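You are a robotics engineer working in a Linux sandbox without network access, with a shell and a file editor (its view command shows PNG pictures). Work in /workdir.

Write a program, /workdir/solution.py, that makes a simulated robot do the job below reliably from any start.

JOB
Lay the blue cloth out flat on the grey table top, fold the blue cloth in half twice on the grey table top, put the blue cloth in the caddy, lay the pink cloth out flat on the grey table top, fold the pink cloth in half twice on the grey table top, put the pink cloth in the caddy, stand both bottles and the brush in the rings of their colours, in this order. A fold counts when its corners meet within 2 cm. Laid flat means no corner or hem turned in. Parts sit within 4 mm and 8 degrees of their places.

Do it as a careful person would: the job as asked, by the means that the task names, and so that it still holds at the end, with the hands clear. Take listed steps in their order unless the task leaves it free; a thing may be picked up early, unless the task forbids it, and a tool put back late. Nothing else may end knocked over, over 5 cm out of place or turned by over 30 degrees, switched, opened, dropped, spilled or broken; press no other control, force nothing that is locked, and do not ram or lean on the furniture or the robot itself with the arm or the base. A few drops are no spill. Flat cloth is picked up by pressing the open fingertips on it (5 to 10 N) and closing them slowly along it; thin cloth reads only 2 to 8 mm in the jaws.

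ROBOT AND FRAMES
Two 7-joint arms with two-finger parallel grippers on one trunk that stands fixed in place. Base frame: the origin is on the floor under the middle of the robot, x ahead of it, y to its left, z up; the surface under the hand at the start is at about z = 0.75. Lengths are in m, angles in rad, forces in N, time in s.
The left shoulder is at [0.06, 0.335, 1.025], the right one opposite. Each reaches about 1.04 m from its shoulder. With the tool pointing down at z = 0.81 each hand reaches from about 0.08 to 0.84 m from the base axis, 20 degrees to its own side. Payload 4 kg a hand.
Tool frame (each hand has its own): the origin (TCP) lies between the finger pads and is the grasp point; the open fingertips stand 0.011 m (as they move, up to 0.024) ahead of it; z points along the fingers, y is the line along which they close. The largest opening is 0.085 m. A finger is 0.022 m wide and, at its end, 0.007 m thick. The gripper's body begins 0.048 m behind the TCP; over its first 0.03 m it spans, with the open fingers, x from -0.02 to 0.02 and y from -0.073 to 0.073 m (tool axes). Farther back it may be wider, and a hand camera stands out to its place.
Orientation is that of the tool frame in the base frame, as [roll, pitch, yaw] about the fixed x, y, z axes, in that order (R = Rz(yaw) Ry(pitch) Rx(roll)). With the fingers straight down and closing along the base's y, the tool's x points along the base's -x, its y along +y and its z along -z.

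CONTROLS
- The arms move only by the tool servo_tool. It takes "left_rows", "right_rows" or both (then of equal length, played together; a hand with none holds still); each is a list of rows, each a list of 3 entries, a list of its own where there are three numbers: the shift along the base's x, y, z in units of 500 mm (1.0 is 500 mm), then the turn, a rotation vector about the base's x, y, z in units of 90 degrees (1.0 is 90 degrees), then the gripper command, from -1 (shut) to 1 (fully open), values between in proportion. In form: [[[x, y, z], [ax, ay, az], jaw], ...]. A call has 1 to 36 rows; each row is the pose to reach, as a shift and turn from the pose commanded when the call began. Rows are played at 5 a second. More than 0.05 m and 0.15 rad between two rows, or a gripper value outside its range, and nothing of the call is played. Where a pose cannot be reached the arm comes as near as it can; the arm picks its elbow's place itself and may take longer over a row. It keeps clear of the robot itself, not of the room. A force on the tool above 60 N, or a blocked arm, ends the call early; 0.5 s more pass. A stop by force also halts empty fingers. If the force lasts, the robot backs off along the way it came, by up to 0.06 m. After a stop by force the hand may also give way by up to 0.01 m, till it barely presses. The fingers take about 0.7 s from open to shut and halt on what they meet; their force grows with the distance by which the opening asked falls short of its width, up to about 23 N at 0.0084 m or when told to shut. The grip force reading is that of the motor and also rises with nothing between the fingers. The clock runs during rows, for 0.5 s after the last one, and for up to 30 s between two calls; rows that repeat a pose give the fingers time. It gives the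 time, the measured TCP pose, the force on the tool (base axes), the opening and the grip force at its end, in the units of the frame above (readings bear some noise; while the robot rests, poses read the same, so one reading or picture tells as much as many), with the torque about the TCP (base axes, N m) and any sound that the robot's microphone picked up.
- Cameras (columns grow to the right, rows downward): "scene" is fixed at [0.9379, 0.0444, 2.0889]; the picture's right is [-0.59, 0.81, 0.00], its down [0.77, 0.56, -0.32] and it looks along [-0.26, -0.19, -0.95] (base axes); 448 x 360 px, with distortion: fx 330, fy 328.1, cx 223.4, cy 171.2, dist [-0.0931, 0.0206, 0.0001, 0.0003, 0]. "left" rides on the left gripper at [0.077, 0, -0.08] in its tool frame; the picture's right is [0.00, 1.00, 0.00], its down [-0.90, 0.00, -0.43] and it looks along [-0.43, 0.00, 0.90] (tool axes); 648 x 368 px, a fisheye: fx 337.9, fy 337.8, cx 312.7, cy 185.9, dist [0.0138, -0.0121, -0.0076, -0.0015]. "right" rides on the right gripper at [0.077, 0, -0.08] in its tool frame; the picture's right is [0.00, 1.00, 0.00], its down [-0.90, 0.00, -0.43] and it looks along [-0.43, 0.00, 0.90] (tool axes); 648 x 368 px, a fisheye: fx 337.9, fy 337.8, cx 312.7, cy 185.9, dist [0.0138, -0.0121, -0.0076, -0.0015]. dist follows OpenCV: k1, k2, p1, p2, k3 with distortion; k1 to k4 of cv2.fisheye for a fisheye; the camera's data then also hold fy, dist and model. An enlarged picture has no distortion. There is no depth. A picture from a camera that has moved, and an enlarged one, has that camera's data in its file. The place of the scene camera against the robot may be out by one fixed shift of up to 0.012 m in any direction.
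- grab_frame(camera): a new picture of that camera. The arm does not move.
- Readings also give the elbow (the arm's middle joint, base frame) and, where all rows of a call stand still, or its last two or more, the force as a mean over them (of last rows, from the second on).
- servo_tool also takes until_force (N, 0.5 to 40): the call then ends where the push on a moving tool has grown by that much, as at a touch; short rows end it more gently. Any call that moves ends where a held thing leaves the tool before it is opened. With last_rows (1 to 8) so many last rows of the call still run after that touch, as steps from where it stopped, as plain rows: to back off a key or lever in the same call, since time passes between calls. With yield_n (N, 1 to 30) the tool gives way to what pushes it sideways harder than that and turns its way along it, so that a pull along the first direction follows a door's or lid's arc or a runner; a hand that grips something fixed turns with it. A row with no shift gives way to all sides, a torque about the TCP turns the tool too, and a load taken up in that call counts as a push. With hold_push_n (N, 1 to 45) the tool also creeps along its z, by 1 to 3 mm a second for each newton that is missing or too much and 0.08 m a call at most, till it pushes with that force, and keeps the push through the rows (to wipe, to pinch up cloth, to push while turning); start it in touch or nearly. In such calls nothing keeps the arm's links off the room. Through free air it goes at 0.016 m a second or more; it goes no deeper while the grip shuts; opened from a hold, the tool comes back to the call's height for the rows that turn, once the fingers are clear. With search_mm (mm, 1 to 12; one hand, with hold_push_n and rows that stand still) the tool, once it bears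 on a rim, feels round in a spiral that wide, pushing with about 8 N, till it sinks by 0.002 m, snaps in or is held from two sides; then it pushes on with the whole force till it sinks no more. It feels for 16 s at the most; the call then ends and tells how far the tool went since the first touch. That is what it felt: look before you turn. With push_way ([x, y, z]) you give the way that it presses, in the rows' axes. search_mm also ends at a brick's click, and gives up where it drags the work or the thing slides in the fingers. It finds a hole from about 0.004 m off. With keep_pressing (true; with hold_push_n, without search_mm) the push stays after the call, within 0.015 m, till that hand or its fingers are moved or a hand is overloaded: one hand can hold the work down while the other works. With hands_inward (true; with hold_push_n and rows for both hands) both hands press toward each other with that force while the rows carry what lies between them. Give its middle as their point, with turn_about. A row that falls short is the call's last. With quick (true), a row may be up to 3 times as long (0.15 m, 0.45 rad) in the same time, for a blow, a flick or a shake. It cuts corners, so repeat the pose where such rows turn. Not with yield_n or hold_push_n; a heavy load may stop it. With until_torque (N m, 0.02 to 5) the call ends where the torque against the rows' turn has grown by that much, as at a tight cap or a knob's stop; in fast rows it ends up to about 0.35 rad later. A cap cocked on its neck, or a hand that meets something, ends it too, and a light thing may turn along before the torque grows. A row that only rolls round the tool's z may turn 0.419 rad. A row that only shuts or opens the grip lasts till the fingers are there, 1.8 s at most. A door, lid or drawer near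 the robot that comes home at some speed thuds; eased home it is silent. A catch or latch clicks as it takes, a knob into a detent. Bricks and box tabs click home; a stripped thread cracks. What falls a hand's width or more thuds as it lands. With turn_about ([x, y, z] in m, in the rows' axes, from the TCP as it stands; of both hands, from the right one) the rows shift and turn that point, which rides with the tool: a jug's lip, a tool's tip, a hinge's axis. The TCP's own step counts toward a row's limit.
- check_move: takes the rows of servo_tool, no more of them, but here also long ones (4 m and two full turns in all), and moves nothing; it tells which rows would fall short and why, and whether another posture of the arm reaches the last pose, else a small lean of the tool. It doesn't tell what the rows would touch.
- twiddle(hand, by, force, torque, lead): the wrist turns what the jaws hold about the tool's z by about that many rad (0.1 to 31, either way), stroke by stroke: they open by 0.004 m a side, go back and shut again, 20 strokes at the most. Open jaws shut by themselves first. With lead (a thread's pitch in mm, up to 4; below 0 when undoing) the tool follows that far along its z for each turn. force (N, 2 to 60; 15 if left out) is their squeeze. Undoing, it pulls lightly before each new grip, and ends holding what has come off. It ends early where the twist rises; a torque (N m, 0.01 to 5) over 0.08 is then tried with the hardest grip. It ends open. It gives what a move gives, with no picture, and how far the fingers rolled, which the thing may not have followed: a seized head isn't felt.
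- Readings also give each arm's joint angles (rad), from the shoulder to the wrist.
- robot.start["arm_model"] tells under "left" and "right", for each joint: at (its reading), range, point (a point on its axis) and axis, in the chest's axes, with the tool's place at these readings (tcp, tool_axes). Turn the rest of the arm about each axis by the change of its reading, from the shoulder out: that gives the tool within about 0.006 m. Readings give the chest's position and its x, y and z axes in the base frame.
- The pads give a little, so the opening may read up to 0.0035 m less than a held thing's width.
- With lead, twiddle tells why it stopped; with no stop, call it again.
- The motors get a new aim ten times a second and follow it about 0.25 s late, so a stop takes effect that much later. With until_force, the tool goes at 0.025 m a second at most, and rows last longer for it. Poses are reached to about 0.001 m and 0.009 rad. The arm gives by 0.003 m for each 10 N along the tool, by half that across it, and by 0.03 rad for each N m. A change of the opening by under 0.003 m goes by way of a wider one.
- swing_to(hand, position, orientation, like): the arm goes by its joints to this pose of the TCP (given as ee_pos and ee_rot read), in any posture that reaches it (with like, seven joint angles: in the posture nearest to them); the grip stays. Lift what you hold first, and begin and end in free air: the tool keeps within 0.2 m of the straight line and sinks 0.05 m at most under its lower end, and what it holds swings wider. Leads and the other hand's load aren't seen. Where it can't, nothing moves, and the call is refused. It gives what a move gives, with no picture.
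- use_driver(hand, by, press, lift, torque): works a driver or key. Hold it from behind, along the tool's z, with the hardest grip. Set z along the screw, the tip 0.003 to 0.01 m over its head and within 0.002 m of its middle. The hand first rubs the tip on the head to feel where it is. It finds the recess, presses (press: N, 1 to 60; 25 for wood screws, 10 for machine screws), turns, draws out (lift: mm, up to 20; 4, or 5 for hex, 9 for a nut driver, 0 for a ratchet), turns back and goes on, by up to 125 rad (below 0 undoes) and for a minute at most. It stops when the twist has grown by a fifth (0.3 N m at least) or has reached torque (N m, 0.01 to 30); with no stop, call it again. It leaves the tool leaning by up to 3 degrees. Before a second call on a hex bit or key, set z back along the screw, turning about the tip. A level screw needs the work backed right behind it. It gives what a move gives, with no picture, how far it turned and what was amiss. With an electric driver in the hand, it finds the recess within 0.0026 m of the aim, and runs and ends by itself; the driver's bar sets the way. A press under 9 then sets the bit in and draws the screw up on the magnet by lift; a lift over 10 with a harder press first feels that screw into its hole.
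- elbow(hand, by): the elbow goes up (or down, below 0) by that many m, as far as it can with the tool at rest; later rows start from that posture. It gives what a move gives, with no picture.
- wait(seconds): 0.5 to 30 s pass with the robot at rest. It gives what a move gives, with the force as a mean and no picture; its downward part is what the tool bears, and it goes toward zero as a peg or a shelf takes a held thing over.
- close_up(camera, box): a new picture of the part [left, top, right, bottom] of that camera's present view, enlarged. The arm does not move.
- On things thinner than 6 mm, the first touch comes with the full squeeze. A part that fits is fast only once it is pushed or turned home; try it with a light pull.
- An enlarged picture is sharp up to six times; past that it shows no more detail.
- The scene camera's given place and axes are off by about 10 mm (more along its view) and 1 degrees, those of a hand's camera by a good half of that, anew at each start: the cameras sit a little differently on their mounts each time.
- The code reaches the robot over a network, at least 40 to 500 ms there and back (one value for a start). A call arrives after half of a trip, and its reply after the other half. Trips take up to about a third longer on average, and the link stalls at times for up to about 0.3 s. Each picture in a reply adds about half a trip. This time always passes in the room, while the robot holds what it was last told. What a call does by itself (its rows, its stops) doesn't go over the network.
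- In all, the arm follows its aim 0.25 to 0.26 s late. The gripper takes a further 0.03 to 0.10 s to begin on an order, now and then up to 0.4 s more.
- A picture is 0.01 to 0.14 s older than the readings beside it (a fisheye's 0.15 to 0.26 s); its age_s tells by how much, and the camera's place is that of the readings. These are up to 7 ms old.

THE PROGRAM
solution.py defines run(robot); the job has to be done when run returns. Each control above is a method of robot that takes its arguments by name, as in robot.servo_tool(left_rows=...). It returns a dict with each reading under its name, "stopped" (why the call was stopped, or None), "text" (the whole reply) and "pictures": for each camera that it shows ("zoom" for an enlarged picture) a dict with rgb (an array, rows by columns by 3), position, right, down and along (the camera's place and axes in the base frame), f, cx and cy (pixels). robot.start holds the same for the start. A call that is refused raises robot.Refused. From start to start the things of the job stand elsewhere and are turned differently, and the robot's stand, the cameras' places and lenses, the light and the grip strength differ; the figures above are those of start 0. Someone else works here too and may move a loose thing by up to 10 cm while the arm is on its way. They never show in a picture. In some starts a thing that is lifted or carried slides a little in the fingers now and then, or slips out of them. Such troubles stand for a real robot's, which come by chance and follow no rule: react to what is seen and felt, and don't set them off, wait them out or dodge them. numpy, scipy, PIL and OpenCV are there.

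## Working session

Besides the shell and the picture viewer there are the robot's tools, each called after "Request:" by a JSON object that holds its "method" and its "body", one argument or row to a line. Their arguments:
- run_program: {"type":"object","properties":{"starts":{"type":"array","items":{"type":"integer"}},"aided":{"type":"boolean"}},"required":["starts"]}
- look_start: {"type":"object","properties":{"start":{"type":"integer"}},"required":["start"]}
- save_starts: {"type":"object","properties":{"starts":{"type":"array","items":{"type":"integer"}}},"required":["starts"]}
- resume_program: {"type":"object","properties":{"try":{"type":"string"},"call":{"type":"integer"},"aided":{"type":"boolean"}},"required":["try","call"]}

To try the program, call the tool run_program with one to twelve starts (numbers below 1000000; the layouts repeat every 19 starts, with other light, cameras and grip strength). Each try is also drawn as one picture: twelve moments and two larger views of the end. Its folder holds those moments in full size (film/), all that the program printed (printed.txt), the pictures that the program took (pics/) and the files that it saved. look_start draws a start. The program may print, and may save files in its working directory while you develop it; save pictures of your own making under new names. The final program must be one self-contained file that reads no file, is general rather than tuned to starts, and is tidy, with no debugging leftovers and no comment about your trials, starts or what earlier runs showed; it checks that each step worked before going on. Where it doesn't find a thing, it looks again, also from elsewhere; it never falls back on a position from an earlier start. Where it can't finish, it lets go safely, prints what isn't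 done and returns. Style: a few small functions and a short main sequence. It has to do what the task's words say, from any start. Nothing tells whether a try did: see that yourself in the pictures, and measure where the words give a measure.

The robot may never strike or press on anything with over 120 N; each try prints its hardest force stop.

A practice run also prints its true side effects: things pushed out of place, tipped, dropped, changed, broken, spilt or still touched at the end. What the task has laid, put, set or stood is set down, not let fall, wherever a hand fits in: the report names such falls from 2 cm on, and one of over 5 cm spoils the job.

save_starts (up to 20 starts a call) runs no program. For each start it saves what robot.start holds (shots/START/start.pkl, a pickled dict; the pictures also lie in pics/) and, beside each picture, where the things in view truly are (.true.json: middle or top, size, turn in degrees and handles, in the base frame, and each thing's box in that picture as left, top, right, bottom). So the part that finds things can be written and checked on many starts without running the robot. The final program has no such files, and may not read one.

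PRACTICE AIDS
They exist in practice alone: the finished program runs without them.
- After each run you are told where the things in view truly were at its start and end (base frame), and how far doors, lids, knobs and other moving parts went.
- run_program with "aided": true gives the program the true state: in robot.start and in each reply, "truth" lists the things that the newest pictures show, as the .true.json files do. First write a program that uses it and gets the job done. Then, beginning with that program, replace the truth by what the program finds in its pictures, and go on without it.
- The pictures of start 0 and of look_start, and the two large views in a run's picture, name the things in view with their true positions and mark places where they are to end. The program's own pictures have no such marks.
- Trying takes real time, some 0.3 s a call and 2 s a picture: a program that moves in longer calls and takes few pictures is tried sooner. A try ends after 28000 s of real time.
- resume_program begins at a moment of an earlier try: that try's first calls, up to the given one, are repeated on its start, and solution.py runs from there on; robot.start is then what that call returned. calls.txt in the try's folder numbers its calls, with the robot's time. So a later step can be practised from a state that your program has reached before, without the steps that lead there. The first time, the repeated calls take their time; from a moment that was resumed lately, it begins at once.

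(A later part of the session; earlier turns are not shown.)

Request:
{"method": "run_program", "body": {
  "starts": [0,1,2,3,4,5,6,8,9,11,14,16],
  "aided": true
}}

```text
start 0: the program ran to its end; ended at 1308 s after 522 calls; force stops 0; side effects: none; picture: runs/068_start0/film.png
truly, at the start (base frame, m): blue cloth middle [0.459, 0.261, 0.766], its own corners [[0.471, 0.272, 0.751], [0.48, 0.179, 0.751], [0.438, 0.265, 0.786], [0.472, 0.394, 0.752]], 31% lying open; grey table top top [0.75, -0.1, 0.75], turned 90.0 degrees; caddy top [0.572, -0.365, 0.754], turned -90.0 degrees; pink cloth middle [0.72, 0.175, 0.767], its own corners [[0.639, 0.203, 0.751], [0.68, 0.13, 0.751], [0.837, 0.171, 0.752], [0.807, 0.206, 0.754]], 22% lying open; spray bottle middle [0.379, -0.553, 0.81], turned 123.0 degrees; polish bottle middle [0.619, -0.582, 0.795], turned -88.0 degrees; dusting brush middle [0.44, -0.643, 0.798], turned -67.0 degrees; panel caddy middle [0.572, -0.388, 0.77], turned -90.0 degrees
truly, at the end (base frame, m): blue cloth middle [0.661, -0.365, 0.757], its own corners [[0.724, -0.303, 0.755], [0.726, -0.304, 0.756], [0.723, -0.304, 0.763], [0.726, -0.304, 0.755]], 26% lying open; grey table top top [0.75, -0.1, 0.75], turned 90.0 degrees; caddy top [0.572, -0.365, 0.754], turned -90.0 degrees; pink cloth middle [0.48, -0.336, 0.766], its own corners [[0.468, -0.23, 0.785], [0.553, -0.315, 0.758], [0.563, -0.299, 0.755], [0.444, -0.239, 0.768]], 32% lying open; spray bottle middle [0.379, -0.553, 0.81], turned 123.0 degrees; polish bottle middle [0.619, -0.582, 0.795], turned -88.0 degrees; dusting brush middle [0.44, -0.643, 0.798], turned -67.0 degrees; panel caddy middle [0.572, -0.388, 0.77], turned -90.0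 degrees
Stopped: the pink cloth is not folded in the caddy. Not done: pink cloth, polish bottle, spray bottle, brush.

start 1: the program ran to its end; ended at 1091 s after 473 calls; force stops 0; side effects: none; picture: runs/068_start1/film.png
truly, at the start (base frame, m): blue cloth middle [0.435, 0.304, 0.766], its own corners [[0.438, 0.297, 0.751], [0.404, 0.204, 0.751], [0.419, 0.311, 0.787], [0.508, 0.367, 0.751]], 28% lying open; grey table top top [0.7, -0.05, 0.75], turned 90.0 degrees; caddy top [0.522, -0.315, 0.754], turned -90.0 degrees; pink cloth middle [0.669, 0.222, 0.769], its own corners [[0.591, 0.275, 0.751], [0.611, 0.179, 0.751], [0.791, 0.217, 0.751], [0.75, 0.266, 0.763]], 22% lying open; spray bottle middle [0.401, -0.499, 0.81], turned -179.0 degrees; polish bottle middle [0.642, -0.571, 0.795], turned -23.0 degrees; dusting brush middle [0.482, -0.511, 0.798], turned -154.0 degrees; panel caddy middle [0.522, -0.338, 0.77], turned -90.0 degrees
truly, at the end (base frame, m): blue cloth middle [0.606, -0.315, 0.757], its own corners [[0.67, -0.249, 0.755], [0.672, -0.255, 0.755], [0.68, -0.279, 0.757], [0.666, -0.254, 0.757]], 26% lying open; grey table top top [0.7, -0.05, 0.75], turned 90.0 degrees; caddy top [0.521, -0.314, 0.754], turned -91.0 degrees; pink cloth middle [0.449, -0.318, 0.759], its own corners [[0.519, -0.269, 0.759], [0.52, -0.266, 0.755], [0.508, -0.258, 0.755], [0.528, -0.274, 0.759]], 25% lying open; spray bottle middle [0.658, -0.434, 0.814], turned -179.0 degrees; polish bottle middle [0.594, -0.43, 0.799], turned -23.0 degrees; dusting brush middle [0.538, -0.425, 0.802], turned -151.0 degrees; panel caddy middle [0.52, -0.338, 0.77], turned -91.0 degrees

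start 2: the program ran to its end; ended at 491 s after 191 calls; force stops 0; side effects: none; picture: runs/068_start2/film.png
truly, at the start (base frame, m): blue cloth middle [0.361, 0.48, 0.768], its own corners [[0.378, 0.494, 0.751], [0.392, 0.423, 0.761], [0.373, 0.483, 0.801], [0.404, 0.559, 0.751]], 27% lying open; grey table top top [0.65, 0.1, 0.75], turned 90.0 degrees; caddy top [0.472, -0.165, 0.754], turned -90.0 degrees; pink cloth middle [0.599, 0.326, 0.767], its own corners [[0.555, 0.405, 0.751], [0.559, 0.308, 0.751], [0.698, 0.228, 0.751], [0.672, 0.368, 0.757]], 28% lying open; spray bottle middle [0.287, -0.34, 0.81], turned -95.0 degrees; polish bottle middle [0.52, -0.365, 0.795], turned 34.0 degrees; dusting brush middle [0.481, -0.429, 0.798], turned 127.0 degrees; panel caddy middle [0.472, -0.188, 0.77], turned -90.0 degrees
truly, at the end (base frame, m): blue cloth middle [0.354, 0.149, 0.753], its own corners [[0.447, 0.301, 0.751], [0.471, 0.072, 0.779], [0.244, 0.01, 0.753], [0.221, 0.231, 0.732]], 83% lying open; grey table top top [0.65, 0.1, 0.75], turned 90.0 degrees; caddy top [0.472, -0.165, 0.754], turned -90.0 degrees; pink cloth middle [0.57, 0.567, 0.765], its own corners [[0.678, 0.586, 0.751], [0.608, 0.469, 0.751], [0.464, 0.514, 0.759], [0.541, 0.524, 0.764]], 29% lying open; spray bottle middle [0.287, -0.34, 0.81], turned -95.0 degrees; polish bottle middle [0.52, -0.365, 0.795], turned 34.0 degrees; dusting brush middle [0.481, -0.429, 0.798], turned 127.0 degrees; panel caddy middle [0.472, -0.188, 0.77], turned -90.0 degrees
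Stopped: the blue cloth does not lie flat. Not done: blue cloth, pink cloth, polish bottle, spray bottle, brush.

start 3: the program ran to its end; ended at 1434 s after 621 calls; force stops 0; side effects: none; picture: runs/068_start3/film.png
truly, at the start (base frame, m): blue cloth middle [0.482, 0.331, 0.771], its own corners [[0.494, 0.346, 0.751], [0.488, 0.262, 0.751], [0.444, 0.346, 0.797], [0.564, 0.426, 0.751]], 27% lying open; grey table top top [0.75, 0.05, 0.75], turned 90.0 degrees; caddy top [0.572, -0.215, 0.754], turned -90.0 degrees; pink cloth middle [0.713, 0.381, 0.763], its own corners [[0.659, 0.441, 0.751], [0.67, 0.365, 0.751], [0.8, 0.276, 0.751], [0.736, 0.299, 0.771]], 24% lying open; spray bottle middle [0.405, -0.441, 0.81], turned -8.0 degrees; polish bottle middle [0.62, -0.502, 0.795], turned 30.0 degrees; dusting brush middle [0.481, -0.425, 0.798], turned 63.0 degrees; panel caddy middle [0.572, -0.238, 0.77], turned -90.0 degrees
truly, at the end (base frame, m): blue cloth middle [0.667, -0.226, 0.757], its own corners [[0.72, -0.156, 0.757], [0.722, -0.154, 0.758], [0.731, -0.171, 0.757], [0.727, -0.162, 0.755]], 27% lying open; grey table top top [0.75, 0.05, 0.75], turned 90.0 degrees; caddy top [0.575, -0.237, 0.754], turned -85.0 degrees; pink cloth middle [0.489, -0.242, 0.759], its own corners [[0.547, -0.171, 0.76], [0.552, -0.176, 0.762], [0.538, -0.173, 0.761], [0.52, -0.167, 0.759]], 26% lying open; spray bottle middle [0.405, -0.441, 0.81], turned -8.0 degrees; polish bottle middle [0.62, -0.502, 0.795], turned 30.0 degrees; dusting brush middle [0.481, -0.425, 0.798], turned 63.0 degrees; panel caddy middle [0.577, -0.26, 0.77], turned -85.0 degrees
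Stopped: the pink cloth is not folded in the caddy. Not done: pink cloth, polish bottle, spray bottle, brush.

start 4: the program ran to its end; ended at 624 s after 282 calls; force stops 0; side effects: none; picture: runs/068_start4/film.png
truly, at the start (base frame, m): blue cloth middle [0.381, 0.326, 0.77], its own corners [[0.36, 0.314, 0.751], [0.368, 0.228, 0.776], [0.49, 0.365, 0.751], [0.383, 0.41, 0.751]], 30% lying open; grey table top top [0.7, -0.05, 0.75], turned 90.0 degrees; caddy top [0.522, -0.315, 0.754], turned -90.0 degrees; pink cloth middle [0.638, 0.262, 0.768], its own corners [[0.572, 0.316, 0.751], [0.592, 0.23, 0.751], [0.755, 0.203, 0.751], [0.731, 0.292, 0.765]], 25% lying open; spray bottle middle [0.426, -0.55, 0.81], turned -2.0 degrees; polish bottle middle [0.511, -0.525, 0.795], turned -135.0 degrees; dusting brush middle [0.631, -0.524, 0.798], turned -136.0 degrees; panel caddy middle [0.522, -0.338, 0.77], turned -90.0 degrees
truly, at the end (base frame, m): blue cloth middle [0.6, -0.317, 0.769], its own corners [[0.692, -0.305, 0.755], [0.659, -0.285, 0.764], [0.536, -0.219, 0.767], [0.566, -0.229, 0.8]], 34% lying open; grey table top top [0.7, -0.05, 0.75], turned 90.0 degrees; caddy top [0.526, -0.348, 0.754], turned -87.0 degrees; pink cloth middle [0.628, 0.318, 0.761], its own corners [[0.698, 0.361, 0.752], [0.707, 0.287, 0.751], [0.607, 0.404, 0.751], [0.634, 0.402, 0.751]], 23% lying open; spray bottle middle [0.426, -0.55, 0.81], turned -2.0 degrees; polish bottle middle [0.511, -0.525, 0.795], turned -135.0 degrees; dusting brush middle [0.631, -0.524, 0.798], turned -136.0 degrees; panel caddy middle [0.528, -0.372, 0.77], turned -87.0 degrees
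Stopped: the blue cloth is not folded in the caddy. Not done: blue cloth, pink cloth, polish bottle, spray bottle, brush.

start 5: the program ran to its end; ended at 1038 s after 398 calls; force stops 0; side effects: none; picture: runs/068_start5/film.png
truly, at the start (base frame, m): blue cloth middle [0.425, 0.339, 0.772], its own corners [[0.422, 0.344, 0.751], [0.38, 0.241, 0.751], [0.364, 0.308, 0.775], [0.488, 0.398, 0.751]], 26% lying open; grey table top top [0.7, 0.05, 0.75], turned 90.0 degrees; caddy top [0.522, -0.215, 0.754], turned -90.0 degrees; pink cloth middle [0.648, 0.31, 0.765], its own corners [[0.597, 0.372, 0.751], [0.613, 0.289, 0.751], [0.729, 0.2, 0.751], [0.736, 0.335, 0.757]], 29% lying open; spray bottle middle [0.369, -0.431, 0.81], turned 168.0 degrees; polish bottle middle [0.559, -0.424, 0.795], turned 92.0 degrees; dusting brush middle [0.443, -0.436, 0.798], turned -8.0 degrees; panel caddy middle [0.522, -0.238, 0.77], turned -90.0 degrees
truly, at the end (base frame, m): blue cloth middle [0.608, -0.207, 0.759], its own corners [[0.673, -0.143, 0.755], [0.668, -0.14, 0.756], [0.672, -0.159, 0.759], [0.674, -0.147, 0.755]], 24% lying open; grey table top top [0.7, 0.05, 0.75], turned 90.0 degrees; caddy top [0.522, -0.215, 0.754], turned -90.0 degrees; pink cloth middle [0.491, 0.082, 0.752], its own corners [[0.369, -0.046, 0.768], [0.624, -0.045, 0.755], [0.622, 0.21, 0.762], [0.374, 0.196, 0.759]], 97% lying open; spray bottle middle [0.369, -0.431, 0.81], turned 168.0 degrees; polish bottle middle [0.559, -0.424, 0.795], turned 92.0 degrees; dusting brush middle [0.443, -0.436, 0.798], turned -8.0 degrees; panel caddy middle [0.522, -0.238, 0.77], turned -90.0 degrees
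Stopped: the pink cloth does not lie flat. Not done: pink cloth, polish bottle, spray bottle, brush.

start 6: the program ran to its end; ended at 613 s after 278 calls; force stops 0; side effects: none; picture: runs/068_start6/film.png
truly, at the start (base frame, m): blue cloth middle [0.502, 0.325, 0.768], its own corners [[0.487, 0.328, 0.75], [0.522, 0.232, 0.751], [0.475, 0.324, 0.786], [0.547, 0.396, 0.751]], 26% lying open; grey table top top [0.8, 0.0, 0.75], turned 90.0 degrees; caddy top [0.622, -0.265, 0.754], turned -90.0 degrees; pink cloth middle [0.726, 0.273, 0.767], its own corners [[0.648, 0.304, 0.751], [0.676, 0.23, 0.751], [0.846, 0.251, 0.751], [0.802, 0.329, 0.754]], 27% lying open; spray bottle middle [0.45, -0.465, 0.81], turned -89.0 degrees; polish bottle middle [0.63, -0.496, 0.795], turned 54.0 degrees; dusting brush middle [0.521, -0.492, 0.798], turned -50.0 degrees; panel caddy middle [0.622, -0.288, 0.77], turned -90.0 degrees
truly, at the end (base frame, m): blue cloth middle [0.7, -0.236, 0.77], its own corners [[0.788, -0.205, 0.757], [0.593, -0.15, 0.78], [0.736, -0.169, 0.751], [0.764, -0.208, 0.757]], 37% lying open; grey table top top [0.8, 0.0, 0.75], turned 90.0 degrees; caddy top [0.625, -0.281, 0.754], turned -87.0 degrees; pink cloth middle [0.689, 0.464, 0.762], its own corners [[0.771, 0.509, 0.751], [0.79, 0.389, 0.764], [0.674, 0.418, 0.768], [0.72, 0.498, 0.763]], 27% lying open; spray bottle middle [0.45, -0.465, 0.81], turned -89.0 degrees; polish bottle middle [0.63, -0.496, 0.795], turned 54.0 degrees; dusting brush middle [0.521, -0.492, 0.798], turned -50.0 degrees; panel caddy middle [0.626, -0.304, 0.77], turned -87.0 degrees
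Stopped: the blue cloth is not folded in the caddy. Not done: blue cloth, pink cloth, polish bottle, spray bottle, brush.

start 8: the program ran to its end; ended at 1436 s after 610 calls; force stops 0; side effects: none; picture: runs/068_start8/film.png
truly, at the start (base frame, m): blue cloth middle [0.363, 0.306, 0.767], its own corners [[0.393, 0.299, 0.751], [0.368, 0.232, 0.751], [0.343, 0.324, 0.782], [0.433, 0.421, 0.751]], 29% lying open; grey table top top [0.7, 0.0, 0.75], turned 90.0 degrees; caddy top [0.522, -0.265, 0.754], turned -90.0 degrees; pink cloth middle [0.664, 0.291, 0.766], its own corners [[0.612, 0.369, 0.751], [0.613, 0.274, 0.751], [0.762, 0.219, 0.751], [0.749, 0.304, 0.755]], 25% lying open; spray bottle middle [0.482, -0.472, 0.81], turned -4.0 degrees; polish bottle middle [0.414, -0.526, 0.795], turned -159.0 degrees; dusting brush middle [0.355, -0.466, 0.798], turned -165.0 degrees; panel caddy middle [0.522, -0.288, 0.77], turned -90.0 degrees
truly, at the end (base frame, m): blue cloth middle [0.603, -0.295, 0.759], its own corners [[0.667, -0.236, 0.755], [0.647, -0.219, 0.758], [0.662, -0.229, 0.757], [0.67, -0.236, 0.755]], 25% lying open; grey table top top [0.7, 0.0, 0.75], turned 90.0 degrees; caddy top [0.521, -0.293, 0.754], turned -89.0 degrees; pink cloth middle [0.501, 0.013, 0.752], its own corners [[0.393, -0.128, 0.762], [0.626, -0.091, 0.762], [0.623, 0.155, 0.754], [0.358, 0.131, 0.752]], 97% lying open; spray bottle middle [0.482, -0.472, 0.81], turned -4.0 degrees; polish bottle middle [0.414, -0.526, 0.795], turned -159.0 degrees; dusting brush middle [0.355, -0.466, 0.798], turned -165.0 degrees; panel caddy middle [0.522, -0.316, 0.77], turned -89.0 degrees
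Stopped: the pink cloth does not lie flat. Not done: pink cloth, polish bottle, spray bottle, brush.

start 9: the program ran to its end; ended at 811 s after 303 calls; force stops 0; side effects: none; picture: runs/068_start9/film.png
truly, at the start (base frame, m): blue cloth middle [0.477, 0.29, 0.768], its own corners [[0.486, 0.304, 0.751], [0.509, 0.229, 0.756], [0.486, 0.31, 0.782], [0.515, 0.418, 0.751]], 31% lying open; grey table top top [0.75, -0.05, 0.75], turned 90.0 degrees; caddy top [0.572, -0.315, 0.754], turned -90.0 degrees; pink cloth middle [0.727, 0.277, 0.767], its own corners [[0.65, 0.295, 0.751], [0.702, 0.241, 0.751], [0.854, 0.24, 0.751], [0.782, 0.353, 0.754]], 30% lying open; spray bottle middle [0.512, -0.562, 0.81], turned 56.0 degrees; polish bottle middle [0.412, -0.576, 0.795], turned -147.0 degrees; dusting brush middle [0.664, -0.53, 0.798], turned -167.0 degrees
truly, at the end (base frame, m): blue cloth middle [0.641, -0.005, 0.759], its own corners [[0.639, -0.145, 0.765], [0.551, -0.059, 0.775], [0.65, 0.157, 0.751], [0.645, 0.105, 0.76]], 39% lying open; grey table top top [0.75, -0.05, 0.75], turned 90.0 degrees; caddy top [0.576, -0.334, 0.754], turned -86.0 degrees; pink cloth middle [0.727, 0.277, 0.767], its own corners [[0.65, 0.295, 0.751], [0.702, 0.241, 0.751], [0.854, 0.24, 0.751], [0.782, 0.353, 0.754]], 30% lying open; spray bottle middle [0.512, -0.562, 0.81], turned 56.0 degrees; polish bottle middle [0.412, -0.576, 0.795], turned -147.0 degrees; dusting brush middle [0.664, -0.53, 0.798], turned -167.0 degrees; panel caddy middle [0.577, -0.357, 0.77], turned -86.0 degrees
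Stopped: the blue cloth does not lie flat. Not done: blue cloth, pink cloth, polish bottle, spray bottle, brush.

start 11: the program ran to its end; ended at 897 s after 405 calls; force stops 0; side effects: none; picture: runs/068_start11/film.png
truly, at the start (base frame, m): blue cloth middle [0.436, 0.144, 0.766], its own corners [[0.45, 0.117, 0.751], [0.409, 0.06, 0.751], [0.415, 0.149, 0.78], [0.508, 0.253, 0.751]], 31% lying open; grey table top top [0.7, -0.1, 0.75], turned 90.0 degrees; caddy top [0.522, -0.365, 0.754], turned -90.0 degrees; pink cloth middle [0.685, 0.169, 0.765], its own corners [[0.606, 0.187, 0.751], [0.673, 0.145, 0.751], [0.807, 0.158, 0.751], [0.749, 0.232, 0.756]], 26% lying open; spray bottle middle [0.375, -0.606, 0.81], turned 175.0 degrees; polish bottle middle [0.55, -0.559, 0.795], turned 77.0 degrees; dusting brush middle [0.482, -0.604, 0.798], turned -145.0 degrees
truly, at the end (base frame, m): blue cloth middle [0.614, -0.358, 0.758], its own corners [[0.677, -0.294, 0.756], [0.673, -0.293, 0.756], [0.687, -0.32, 0.757], [0.683, -0.293, 0.755]], 26% lying open; grey table top top [0.7, -0.1, 0.75], turned 90.0 degrees; caddy top [0.522, -0.365, 0.754], turned -90.0 degrees; pink cloth middle [0.443, -0.354, 0.758], its own corners [[0.513, -0.296, 0.755], [0.501, -0.291, 0.761], [0.507, -0.292, 0.756], [0.486, -0.304, 0.757]], 26% lying open; spray bottle middle [0.663, -0.483, 0.814], turned 175.0 degrees; polish bottle middle [0.599, -0.477, 0.799], turned 167.0 degrees; dusting brush middle [0.54, -0.477, 0.802], turned -145.0 degrees; panel caddy middle [0.522, -0.388, 0.77], turned -90.0 degrees

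start 14: the program ran to its end; ended at 1206 s after 546 calls; force stops 0; side effects: none; picture: runs/068_start14/film.png
truly, at the start (base frame, m): blue cloth middle [0.448, 0.39, 0.767], its own corners [[0.469, 0.42, 0.75], [0.461, 0.337, 0.761], [0.494, 0.379, 0.771], [0.503, 0.508, 0.751]], 30% lying open; grey table top top [0.75, 0.05, 0.75], turned 90.0 degrees; caddy top [0.572, -0.215, 0.754], turned -90.0 degrees; pink cloth middle [0.718, 0.288, 0.767], its own corners [[0.655, 0.356, 0.751], [0.69, 0.27, 0.751], [0.825, 0.217, 0.751], [0.811, 0.322, 0.754]], 24% lying open; spray bottle middle [0.409, -0.465, 0.81], turned 55.0 degrees; polish bottle middle [0.475, -0.488, 0.795], turned -49.0 degrees; dusting brush middle [0.533, -0.412, 0.798], turned 164.0 degrees; panel caddy middle [0.572, -0.238, 0.77], turned -90.0 degrees
truly, at the end (base frame, m): blue cloth middle [0.656, -0.243, 0.759], its own corners [[0.706, -0.175, 0.764], [0.706, -0.187, 0.767], [0.722, -0.175, 0.756], [0.717, -0.184, 0.771]], 26% lying open; grey table top top [0.75, 0.05, 0.75], turned 90.0 degrees; caddy top [0.572, -0.242, 0.754], turned -89.0 degrees; pink cloth middle [0.489, -0.204, 0.768], its own corners [[0.517, -0.111, 0.755], [0.546, -0.177, 0.756], [0.566, -0.168, 0.755], [0.422, -0.149, 0.75]], 34% lying open; spray bottle middle [0.409, -0.465, 0.81], turned 55.0 degrees; polish bottle middle [0.475, -0.488, 0.795], turned -49.0 degrees; dusting brush middle [0.533, -0.412, 0.798], turned 164.0 degrees; panel caddy middle [0.573, -0.265, 0.77], turned -89.0 degrees
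Stopped: the pink cloth is not folded in the caddy. Not done: pink cloth, polish bottle, spray bottle, brush.

start 16: the program ran to its end; ended at 951 s after 437 calls; force stops 0; side effects: none; picture: runs/068_start16/film.png
truly, at the start (base frame, m): blue cloth middle [0.509, 0.434, 0.771], its own corners [[0.515, 0.445, 0.751], [0.514, 0.364, 0.754], [0.488, 0.458, 0.79], [0.587, 0.515, 0.751]], 27% lying open; grey table top top [0.8, 0.1, 0.75], turned 90.0 degrees; caddy top [0.622, -0.165, 0.754], turned -90.0 degrees; pink cloth middle [0.743, 0.467, 0.765], its own corners [[0.669, 0.495, 0.751], [0.732, 0.446, 0.751], [0.868, 0.435, 0.751], [0.806, 0.519, 0.753]], 26% lying open; spray bottle middle [0.497, -0.365, 0.81], turned -149.0 degrees; polish bottle middle [0.756, -0.383, 0.795], turned 154.0 degrees; dusting brush middle [0.596, -0.387, 0.798], turned 62.0 degrees; panel caddy middle [0.622, -0.188, 0.77], turned -90.0 degrees
truly, at the end (base frame, m): blue cloth middle [0.709, -0.16, 0.757], its own corners [[0.779, -0.109, 0.762], [0.766, -0.092, 0.761], [0.771, -0.093, 0.756], [0.778, -0.101, 0.756]], 27% lying open; grey table top top [0.8, 0.1, 0.75], turned 90.0 degrees; caddy top [0.622, -0.165, 0.754], turned -90.0 degrees; pink cloth middle [0.545, -0.159, 0.758], its own corners [[0.614, -0.098, 0.755], [0.616, -0.117, 0.761], [0.602, -0.091, 0.767], [0.592, -0.101, 0.762]], 26% lying open; spray bottle middle [0.763, -0.282, 0.814], turned -150.0 degrees; polish bottle middle [0.699, -0.278, 0.799], turned 153.0 degrees; dusting brush middle [0.639, -0.276, 0.802], turned 62.0 degrees; panel caddy middle [0.622, -0.188, 0.77], turned -90.0 degrees
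```

```bash
cd /workdir; python3 dev/brief.py | sed 's/(seated [^ ]* [^ ]* [^ ]*//g; s/(square)/SQ/g'
```

```text
068_start0 (variant 0) (front 0.3501 4.6) Sr 
  pink t=36 4#17:24 w2.9 
  blue t=68 6#29:32 w2.1 7#39:35 12#54:35 w2.5,2.2 14#68:47 w2.1,2.4 15#79:98{94 z18} (stroke 1) 16#84:100{96 z14} 17#91:100{98 z14} (j1 -3h-2) SQ w1.6,1.7 18#102:100{100 z11} 19#109:100{99 z9} (j-1 -2h1) w1.7,1.9 20#119:51{F1 5,4} 21#126:51{F1 6,5} (j2 -1h-2) w2.4,2.2 22#136:26{F2 13/11} 25#149:26{F2 14/12} (j-1 -1h-0) w3.1 26#161:26{F2 9/3} 
  pink t=392 28#166:26 w3.5 30#179:29 w2.2,1.4 31#190:93{89 z22} (twirl -65) 32#197:89 33#204:98{95 z10} (j1 -2h-7) SQ w1.6,1.6 34#215:100{98 z8} 35#222:100{99 z8} (j0 -2h1) w1.7,1.3 Sl 36#233:52{F1 13,11} 37#240:53{F1 13,11} (j1 1h-1) w2.1,2.0 38#250:29{F2 39/39} (AGAIN) Sr 40#256:30{F2 39/39} w3.6 42#269:25 w2.3,2.1 44#284:39 w2.6,6.8 45#295:77 w8.1,1.7 46#306:82 (twirl 89) 47#313:79 48#320:80 (j0 0h1) SQ w0.0,2.1 w3.0 49#334:86 50#341:92{88 z14} (j-1 -2h-17) SQ w1.5,1.5 51#352:100{99 z10} Sr (stroke 3) 52#358:100{98 z8} (twirl 179) 53#365:75 54#372:91{88 z24} (j-1 2h-22) SQ w1.9,7.7 55#383:100{96 z23} (stroke 1) 56#388:100{96 z13} (twirl 88) 57#395:88 58#402:93{88 z20} (j-1 -3h-5) SQ w1.5,1.6 59#413:97{94 z14} w1.4,1.9 60#424:100{96 z12} (stroke 0) 61#429:100{97 z11} (twirl -180) 62#436:79 63#443:82 (j4 1h-6) SQ w1.8,1.8 64#454:99{94 z13} (stroke 1) Sr (stroke 3) 65#462:100{97 z11} 66#469:100{95 z12} (j2 -2h2) w1.6,1.7 67#479:52{F1 12,12} 68#486:52{F1 11,13} (j1 1h0) w2.0,1.9 69#496:27{F2 13/13} 72#509:27{F2 13/13} (j0 1h-1) w8.1 73#521:36{F1 19,31} (AGAIN) (STOPPED the pink cloth is not folded in the caddy)
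068_start1 (variant 0) (front 0.3001 3.4) 
  pink t=29 4#16:25 w2.6 Sl 
  blue t=60 6#29:30 w2.5 8#42:30 14#60:29 w8.0,2.4 15#72:57 w2.6,2.5 16#83:59 w1.6,1.6 17#94:97{94 z13} 18#101:97{94 z13} (j0 -3h0) SQ w1.7,1.5 19#112:100{98 z11} 20#119:99{97 z10} (j-1 -3h2) w2.1,1.6 21#129:48{F1 13,9} 22#136:49{F1 13,10} (j-1 -2h-0) w2.0,2.1 Sl 23#147:26{F2 23/22} 26#160:26{F2 20/20} (j-1 2h-0) w2.5 27#172:27{F2 33/33} 
  pink t=405 29#177:23 w2.8 31#190:27 w2.0,1.6 33#204:47 w1.7,6.8 34#215:59 w2.2,3.0 35#226:62 w0.0,10.4 36#237:41 w1.9,2.1 38#251:50 w1.7,1.9 39#262:60 w2.0,6.9 40#273:79 w2.1,10.4 41#284:90 42#291:97{94 z12} (j4 -3h-13) SQ !#294 gather l m35 : the held thing left the to !#294 gather r m36 : the held thing left the to w1.6,1.4 43#302:99{96 z18} Sr (stroke 2) (stroke 3) 44#310:100{96 z12} (twirl -90) 45#317:88 46#324:98{94 z13} (j0 -8h-9) 47#331:97{92 z13} (j-1 -5h-6) SQ w1.6,1.8 48#342:100{98 z11} (stroke 0) 49#347:100{98 z16} 50#354:100{98 z16} (j0 -1h-1) w1.4,1.6 51#364:52{F1 17,5} 52#371:52{F1 17,5} (j1 2h-0) w1.8,2.2 Sl 53#382:26{F2 19/19} 56#395:26{F2 20/20} (j-4 0h-0) w3.2 57#407:26{F2 27/26} w29.3 (short 2.0)  w37.9 (short 3.1)  w31.3 (short 26.3) !#467 seat_part r m25  (search 1.3) 
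068_start11 (variant 1) (front 0.3001 4.2) 
  pink t=31 4#16:27 w2.4 
  blue t=61 7#31:30 w1.6 8#41:37 13#56:36 w1.9,3.6 14#67:50 w1.5,1.9 15#78:97{94 z13} 16#81:97{94 z13} (twirl 77) 17#88:95{93 z15} 18#95:98{96 z13} (j-4 -4h-5) SQ w1.5,1.9 19#106:100{98 z9} 20#113:100{99 z9} (j0 -2h0) w1.4,1.7 21#123:51{F1 11,9} 22#130:52{F1 12,8} (j3 2h-2) w2.3,2.0 Sl 23#141:26{F2 14/13} 26#154:26{F2 14/13} (j-2 0h-0) w2.2 27#166:27{F2 30/30} 
  pink t=365 29#171:29 w1.6 31#184:36 w2.9,2.0 33#198:44 w2.4,2.1 34#209:69 w2.8,2.4 36#223:65 w1.9,2.1 37#234:93{89 z13} (stroke 1) (stroke 3) 38#241:94{90 z13} (twirl -99) 39#248:76 40#255:83 42#261:83 (twirl -99) 43#268:84 44#275:92{87 z20} (j-1 -4h-9) SQ w1.8,1.6 45#286:100{98 z12} 46#293:100{98 z11} (j-1 -3h0) w1.7,1.6 47#303:51{F1 3,25} 48#311:52{F1 4,23} (j1 2h-1) w2.4,2.0 Sl 49#322:27{F2 29/29} 52#335:27{F2 29/29} (j-2 2h-1) w2.6 53#347:27{F2 28/28} w29.4 (short 2.0)  w37.5 (short 1.2)  w31.5 (short 0.9) 
068_start14 (variant 0) (front 0.3500 5.6) 
  pink t=30 4#16:27 w2.0 
  blue t=61 6#28:33 w2.0 7#38:32 12#53:32 w2.1,1.7 14#67:52 w1.7,2.2 15#78:99{97 z13} 16#85:100{97 z13} (j-2 3h-1) SQ w1.5,1.5 17#96:100{98 z10} 18#103:100{100 z11} (j1 -3h2) w1.3,1.7 19#113:51{F1 4,10} 20#120:51{F1 5,10} (j4 1h-2) w2.1,2.5 21#130:26{F2 10/8} 24#143:26{F2 10/9} (j-1 -2h0) w8.0 25#155:33 (AGAIN) 27#160:33 w6.0 29#173:28 w2.1 30#184:31 w3.0,1.8 31#195:70 w1.8,2.2 32#206:99{96 z14} 33#213:99{96 z14} (j-3 1h-1) SQ w1.7,1.6 34#224:100{97 z9} 35#231:100{99 z6} (j-3 -1h2) w2.3,1.6 Sl 36#242:47{F1 7,15} 37#249:48{F1 6,15} (j0 2h-1) w2.0,1.6 38#259:26{F2 19/18} 41#272:26{F2 20/19} (j-1 0h-1) w2.7 42#284:26{F2 23/20} 
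  pink t=637 44#289:26 w8.6 Sl 46#303:25 w3.0,1.7 48#318:35 w2.4,1.9 49#329:93{90 z23} 50#336:98{95 z11} (j-8 1h-3) 51#343:99{95 z11} (j-4 -1h-3) SQ w1.7,1.7 52#354:100{97 z10} 53#361:100{98 z10} (j-5 0h-0) w1.5,1.5 Sl 54#372:53{F1 7,21} 55#379:53{F1 7,22} (j0 2h-1) w2.1,1.9 56#389:27{F2 25/25} 59#402:27{F2 27/26} (j4 -1h-1) w2.3 60#414:28{F2 43/43} (AGAIN) 62#419:28{F2 43/43} w1.7 63#429:33 w2.4,2.0 64#441:70 w2.5,2.2 65#452:81 (twirl -90) 66#459:81 67#466:84 (j-6 -1h-0) 68#473:84 (j-1 -2h-1) SQ w1.5,1.9 Sl 69#485:100{99 z8} 70#492:100{99 z8} (j-1 0h-0) w1.7,1.7 71#502:51{F1 8,13} 72#509:53{F1 8,11} (j2 4h-3) w1.9,2.3 Sl 73#520:26{F2 12/10} 76#533:26{F2 11/9} (j-2 0h-0) w8.4 77#545:37 (AGAIN) (STOPPED the pink cloth is not folded in the caddy)
068_start16 (variant 0) (front 0.4000 3.6) 
  blue t=32 4#16:29 w7.8 5#26:36 10#41:37 w3.1,2.0 11#52:76 w2.5,1.8 12#63:77 w2.2,2.2 13#74:78 w2.4,2.3 14#85:76 (twirl 77) 15#92:76 16#99:78 17#102:79 w2.1,2.1 18#113:97{94 z12} (twirl -178) 19#120:96{93 z13} 20#127:95{93 z13} (j-5 4h3) SQ w1.4,2.1 21#138:95{92 z17} (twirl -174) 22#145:87 23#152:93{90 z15} (j-6 -2h-3) 24#159:94{91 z14} (j-2 -2h-3) SQ w2.0,1.7 !#167 let_go r m26  25#170:98{94 z22} 26#177:100{98 z8} (j-2 -1h-8) SQ w1.8,1.7 27#188:100{99 z12} 28#195:100{97 z13} (j-2 0h0) w1.7,1.7 29#205:52{F1 8,4} 30#212:52{F1 9,4} (j2 1h-1) w2.3,2.1 31#222:27{F2 15/15} 34#235:27{F2 14/14} (j-2 4h1) w2.6 35#247:27{F2 21/21} 
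  pink t=562 37#252:27 w2.7 39#265:26 w2.4,1.9 40#276:64 w1.8,2.0 41#287:96{91 z13} Sr (stroke 3) 42#293:96{91 z13} 43#300:98{92 z15} (j-2 -3h-2) SQ w1.5,1.6 44#311:100{97 z12} 45#318:100{98 z10} (j1 -2h3) w1.8,1.5 46#328:51{F1 10,26} 47#335:50{F1 8,20} (j-26 -3h7) 48#342:51{F1 8,19} (j-2 -5h3) w2.0,1.9 49#352:27{F2 19/18} 52#365:26{F2 21/21} (j2 0h0) w2.4 53#377:27{F2 30/30} w29.5 (short 2.5)  w37.7 (short 26.5) !#412 seat_part r m24  it sank and bears again, or (search 2.1)  w32.3 (short 0.6) 
068_start2 (variant 0) (front 0.2454 3.8) 
  pink t=24 4#16:31 w2.5 
  blue t=53 6#28:29 w8.3 7#38:31 12#53:30 w2.9,7.7 !#58 move l m140  the held thing left the too !#58 move r m136  the held thing left the too 13#65:36 w7.0,2.6 15#79:43 w2.0,2.2 16#90:58 w2.1,3.0 17#101:57 w2.1,3.1 18#112:58 w2.0,7.1 19#123:62 w2.8,4.4 20#134:60 w2.3,6.6 21#145:78 w1.9,2.3 22#156:69 w2.1,2.4 23#168:85 (twirl 91) 24#175:83 25#182:83 (j-8 0h2) 26#189:84 (STOPPED the blue cloth does not lie flat) Sr
068_start3 (variant 1) (front 0.3498 4.8) 
  pink t=31 4#16:27 w2.7 Sl 
  blue t=65 6#29:28 w8.6 7#39:39 12#54:37 w2.1,2.0 13#65:47 w2.4,7.3 15#79:48 w2.0,2.3 16#90:86 17#97:88 (j-2 -1h-1) SQ w1.5,1.8 18#108:100{99 z6} 19#115:100{100 z6} (j-1 -1h-1) w1.4,1.6 Sl 20#126:52{F1 6,11} 21#133:52{F1 5,9} (j2 -1h-2) w1.8,1.8 22#143:27{F2 11/11} 25#156:27{F2 11/11} (j0 1h-1) w2.9 26#168:27{F2 20/20} 
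  pink t=371 28#173:39 w2.8 29#183:28 w6.4,2.8 31#197:49 w2.9,9.7 32#208:34 w2.8,2.4 34#222:26 w6.6,3.1 36#236:24 w2.7,2.9 38#250:28 w2.5,10.1 40#264:48 w2.2,2.7 41#275:78 w1.3,2.7 42#286:82 (twirl 74) 43#293:74 44#300:83 (j-8 -14h-9) 45#307:84 (j-4 1h-10) SQ w1.8,1.4 46#318:100{94 z12} (stroke 0) (stroke 3) 47#325:100{98 z8} 48#332:100{98 z8} (j-2 -1h-1) w1.6,1.8 Sl 49#343:53{F1 9,6} 50#350:53{F1 9,7} (j3 0h-1) w2.0,2.1 51#360:27{F2 14/13} 54#373:27{F2 12/11} (j-3 0h-1) w8.9 55#385:35{F1 16,24} (AGAIN) 57#390:35{F1 16,24} w1.6 59#403:21 w3.5 61#417:23 w2.3,2.0 62#429:39 w3.1,2.8 64#443:38 w3.2,2.5 66#457:46 w2.4,7.7 67#468:81 68#475:81 (j-5 -5h-0) SQ w2.2,1.5 69#486:99{93 z16} 70#493:100{94 z14} (j-2 2h-3) SQ w1.8,2.1 Sl 71#505:100{96 z12} Sr (stroke 2) 72#511:100{97 z13} 73#518:100{96 z12} (j-2 -3h-0) SQ w1.5,1.8 74#529:100{98 z14} Sr (stroke 3) 75#535:100{98 z11} 76#542:100{97 z12} (j-1 0h1) SQ w1.8,1.8 Sl 77#554:100{99 z9} Sr (stroke 2) 78#560:100{99 z10} 79#567:100{100 z10} (j-1 -2h-0) w1.7,1.5 80#577:54{F1 11,16} 81#584:54{F1 12,15} (j0 0h-1) w1.9,2.3 Sl 82#595:28{F2 20/18} 85#608:28{F2 19/18} (j1 -1h-2) w2.6 86#620:28{F2 33/33} (AGAIN) (STOPPED the pink cloth is not folded in the caddy)
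068_start4 (variant 1) (front 0.2999 4.4) 
  pink t=28 4#16:28 w2.4 
  blue t=51 6#28:32 w1.9 8#41:26 14#59:27 w2.0,6.5 15#70:49 w2.7,9.9 16#81:93{91 z15} Sr (stroke 3) 17#87:95{93 z14} 18#94:98{96 z14} (j2 -2h-8) SQ !#97 gather l m30  the held thing left the too !#97 gather r m32  the held thing left the too w2.0,1.8 19#105:100{99 z9} 20#112:99{98 z7} (j-3 4h4) w1.6,1.9 21#122:51{F1 15,10} 22#129:52{F1 15,10} (j5 4h-3) w2.0,2.1 Sl 23#140:26{F2 19/19} 26#153:27{F2 19/19} (j0 0h-1) w8.4 27#165:28{F2 41/41} (AGAIN) 29#170:28{F2 41/41} w1.7 30#180:38 w2.2,2.5 31#191:47 w2.3,1.9 32#202:86 33#209:94{91 z20} (j0 -5h-24) SQ w1.6,1.7 34#220:99{97 z10} 35#227:99{97 z10} (j-4 0h1) w2.3,1.5 Sl 36#238:50{F1 12,10} 37#245:51{F1 9,16} (j4 3h-2) w2.2,2.0 Sl 38#256:26{F2 18/13} 41#269:26{F2 20/20} (j-1 0h-1) w10.3 42#281:36 (AGAIN) (STOPPED the blue cloth is not folded in the caddy)
068_start5 (variant 0) (front 0.2952 5.1) 
  pink t=29 4#16:31 w3.9 
  blue t=61 7#31:27 w2.5 Sl 8#42:41 13#57:42 w2.4,2.1 14#68:65 w2.6,2.1 15#79:65 w2.2,2.0 16#90:65 w1.6,2.1 17#101:98{95 z22} Sr (stroke 3) 18#107:99{96 z19} 19#114:99{96 z14} (j-1 -3h-1) SQ w1.7,1.4 20#125:100{98 z15} Sr (stroke 2) 21#131:100{98 z15} 22#138:100{98 z13} (j2 -4h3) SQ w1.3,1.7 23#149:100{100 z11} Sr (stroke 3) 24#155:100{100 z8} 25#162:100{99 z9} (j0 1h3) SQ w1.6,1.7 26#173:100{100 z15} Sr (stroke 2) 27#179:100{100 z10} 28#186:100{99 z10} (j0 -3h1) w1.3,0.0 w1.9 29#199:52{F1 20,3} 30#206:52{F1 21,3} (j3 3h-1) w1.8,2.5 Sl 31#217:26{F2 11/10} 34#230:26{F2 11/10} (j0 0h-1) w2.4 35#242:25{F2 20/19} 
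  pink t=577 37#247:23 w1.7 38#257:23 w1.8,3.2 40#271:45 w2.6,2.8 41#282:73 w2.4,3.1 42#293:71 w4.4,2.7 43#304:69 w5.7,2.3 44#315:65 w1.8,2.4 45#326:52 w1.9,1.7 46#337:48 w2.4,2.4 47#348:47 w1.9,2.0 49#362:45 w2.2,2.6 50#373:96{90 z18} Sr (stroke 2) (stroke 3) 51#381:98{93 z13} 52#388:98{94 z13} (j-2 -1h-0) SQ w1.5,1.7 (STOPPED the pink cloth does not lie flat) Sr
068_start6 (variant 1) (front 0.4000 3.8) 
  pink t=33 4#16:26 w2.2 Sl 
  blue t=67 6#29:26 w2.5 8#42:38 14#60:36 w2.8,2.1 15#71:89 (twirl -77) 16#78:75 17#85:80 (j2 -3h-6) SQ w1.7,2.0 18#96:100{97 z11} 19#103:100{100 z10} (j-1 -3h-0) w1.7,1.4 20#113:52{F1 8,11} 21#120:52{F1 7,10} (j-1 -1h-2) w2.0,1.9 22#130:27{F2 13/13} 25#143:27{F2 12/12} (j-1 0h1) w9.0 26#155:35 (AGAIN) 28#160:35 w2.0 30#173:36 w2.3,3.0 32#188:40 w1.9,8.9 33#199:77 34#206:77 (j1 2h5) SQ w1.9,1.5 Sl 35#218:100{96 z12} 36#225:100{96 z11} (j-2 -2h1) w1.6,1.5 37#235:53{F1 24,9} 38#242:53{F1 26,11} (j0 -1h0) w2.0,2.0 39#252:27{F2 28/28} 42#265:27{F2 29/29} (j0 -1h-0) w9.4 43#277:42 (AGAIN) (STOPPED the blue cloth is not folded in the caddy)
068_start8 (variant 1) (front 0.2999 3.3) 
  pink t=28 4#16:26 w2.8 
  blue t=56 6#28:30 w9.7 7#38:43 12#53:43 w2.5,2.2 13#64:67 w7.8,1.9 14#76:86 15#83:86 (j-2 0h-1) SQ w2.0,1.7 16#94:92{90 z15} (twirl 89) 17#101:89 18#108:91{89 z13} (j-1 -2h-1) SQ w2.2,2.2 19#119:91{89 z11} 20#126:92{89 z10} (j0 0h-1) SQ w1.8,1.6 21#137:100{100 z5} 22#144:100{100 z5} (j0 -1h1) w1.7,1.4 Sl 23#155:52{F1 14,9} 24#162:52{F1 15,9} (j2 3h-2) w2.2,2.2 25#172:26{F2 11/11} 28#185:26{F2 11/11} (j0 0h1) w8.4 29#197:39 (AGAIN) 31#202:39 w8.0 33#215:25 w2.5 35#229:29 w2.7,2.0 37#243:35 w9.3,2.7 38#254:44 w2.5,2.6 40#268:40 w1.9,2.4 41#279:49 w2.3,1.9 42#290:72 w1.9,8.3 !#296 move l m118  the held thing left the too 43#303:39 w2.9,8.9 45#317:49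 w2.4,1.9 46#328:81 47#335:82 (j-1 -4h-1) SQ w1.5,1.8 48#346:100{98 z11} 49#353:99{97 z10} (j0 -10h2) 50#360:99{98 z10} (j1 0h3) w1.9,1.6 51#370:51{F1 12,13} 52#377:52{F1 12,12} (j2 2h-2) w1.9,2.2 Sl 53#388:27{F2 21/21} 56#401:27{F2 19/19} (j0 0h0) w2.4 57#413:26{F2 29/29} 
  pink t=946 59#418:23 w3.3 61#431:31 w3.3,4.0 63#445:28{F1 42,29} w9.3,2.7 65#459:37 w2.6,3.5 66#470:46 w2.3,3.0 67#481:46 w2.5,8.5 68#492:45 w2.0,5.4 69#503:32 w2.0,3.8 71#517:45 w8.5,2.0 72#528:94{91 z17} (twirl -178) 73#535:77 74#542:88 (j-5 -5h-13) SQ w1.8,1.4 75#553:97{93 z13} (stroke 0) Sr (stroke 3) 76#561:99{95 z13} 77#568:98{95 z13} (j-6 4h2) 78#575:98{94 z13} (j-2 2h3) SQ w1.9,1.6 Sl 79#587:100{97 z13} (twirl 180) 80#594:97{94 z13} 81#601:99{95 z13} (j0 0h-3) SQ w1.5,2.1 (STOPPED the pink cloth does not lie flat)
068_start9 (variant 0) (front 0.3500 4.5) Sr 
  blue t=38 4#17:31 w8.6 5#27:40 10#42:39 w10.1,2.3 11#53:67 w1.4,2.0 12#64:100{97 z13} 13#71:100{97 z13} (j-2 -2h0) SQ w1.5,1.6 14#82:100{100 z5} 15#89:100{100 z4} (j2 -3h2) w1.7,1.3 16#99:51{F1 6,5} 17#106:52{F1 8,4} (j3 2h-2) w2.5,2.0 18#116:26{F2 18/15} 21#129:26{F2 17/17} (j-2 -3h0) w8.4 22#141:35 (AGAIN) 24#146:34 w1.6 26#159:26 w2.9 28#173:25{F1 33,24} w2.8,1.6 30#188:33 w2.2,2.3 32#202:44 w2.3,2.6 33#213:43 w3.4,2.3 34#224:43 w4.2,7.3 36#238:40 w4.0,2.9 38#252:43 w3.6,2.4 40#266:40 w3.7,2.3 42#280:40 w3.9,2.1 44#294:41 w2.5,2.8 (STOPPED the blue cloth does not lie flat)
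```

```bash
cd /workdir; ls; ls dev; wc -l dev/*.py; cat dev/mk.sh dev/z.py
```

```text
dev
pics
runs
shots
solution.py
start0
a_core.py
all.py
b_see.py
brief.py
c_cloth.py
d_fold.py
debug.py
e_parts.py
f_stand.py
hem.py
last.sh
m_main.py
mk.sh
mont.py
old
ortho.py
p.py
parts.sh
pick.py
raw.py
res.py
sheet.py
show.sh
sub.py
v.sh
x.py
x_blue.py
x_parts.py
y.py
z.py
  202 dev/a_core.py
   12 dev/all.py
  104 dev/b_see.py
   23 dev/brief.py
  264 dev/c_cloth.py
  260 dev/d_fold.py
   83 dev/debug.py
   89 dev/e_parts.py
  162 dev/f_stand.py
    8 dev/hem.py
   50 dev/m_main.py
   13 dev/mont.py
   27 dev/ortho.py
    1 dev/p.py
   11 dev/pick.py
   13 dev/raw.py
   11 dev/res.py
   11 dev/sheet.py
   14 dev/sub.py
    9 dev/x.py
   16 dev/x_blue.py
   14 dev/x_parts.py
    6 dev/y.py
    7 dev/z.py
 1410 total
cd /workdir; cat dev/[a-h]_*.py "$@" dev/debug.py > solution.py; python3 -c "import solution"; rm -f log.txt; python3 -m pyflakes solution.py 2>/dev/null | grep -v redefinition

ROUNDS = 11
INSET, LEAN2 = 0.02, 10
SCOOP, JUT, HEIGHT, FALL, DEEP, JUT2 = 15, 0.009, 0.02, 0.022, 0.024, 0.012
def look(rig, h="right"):
    snap(rig, h)
GOES = 2
```

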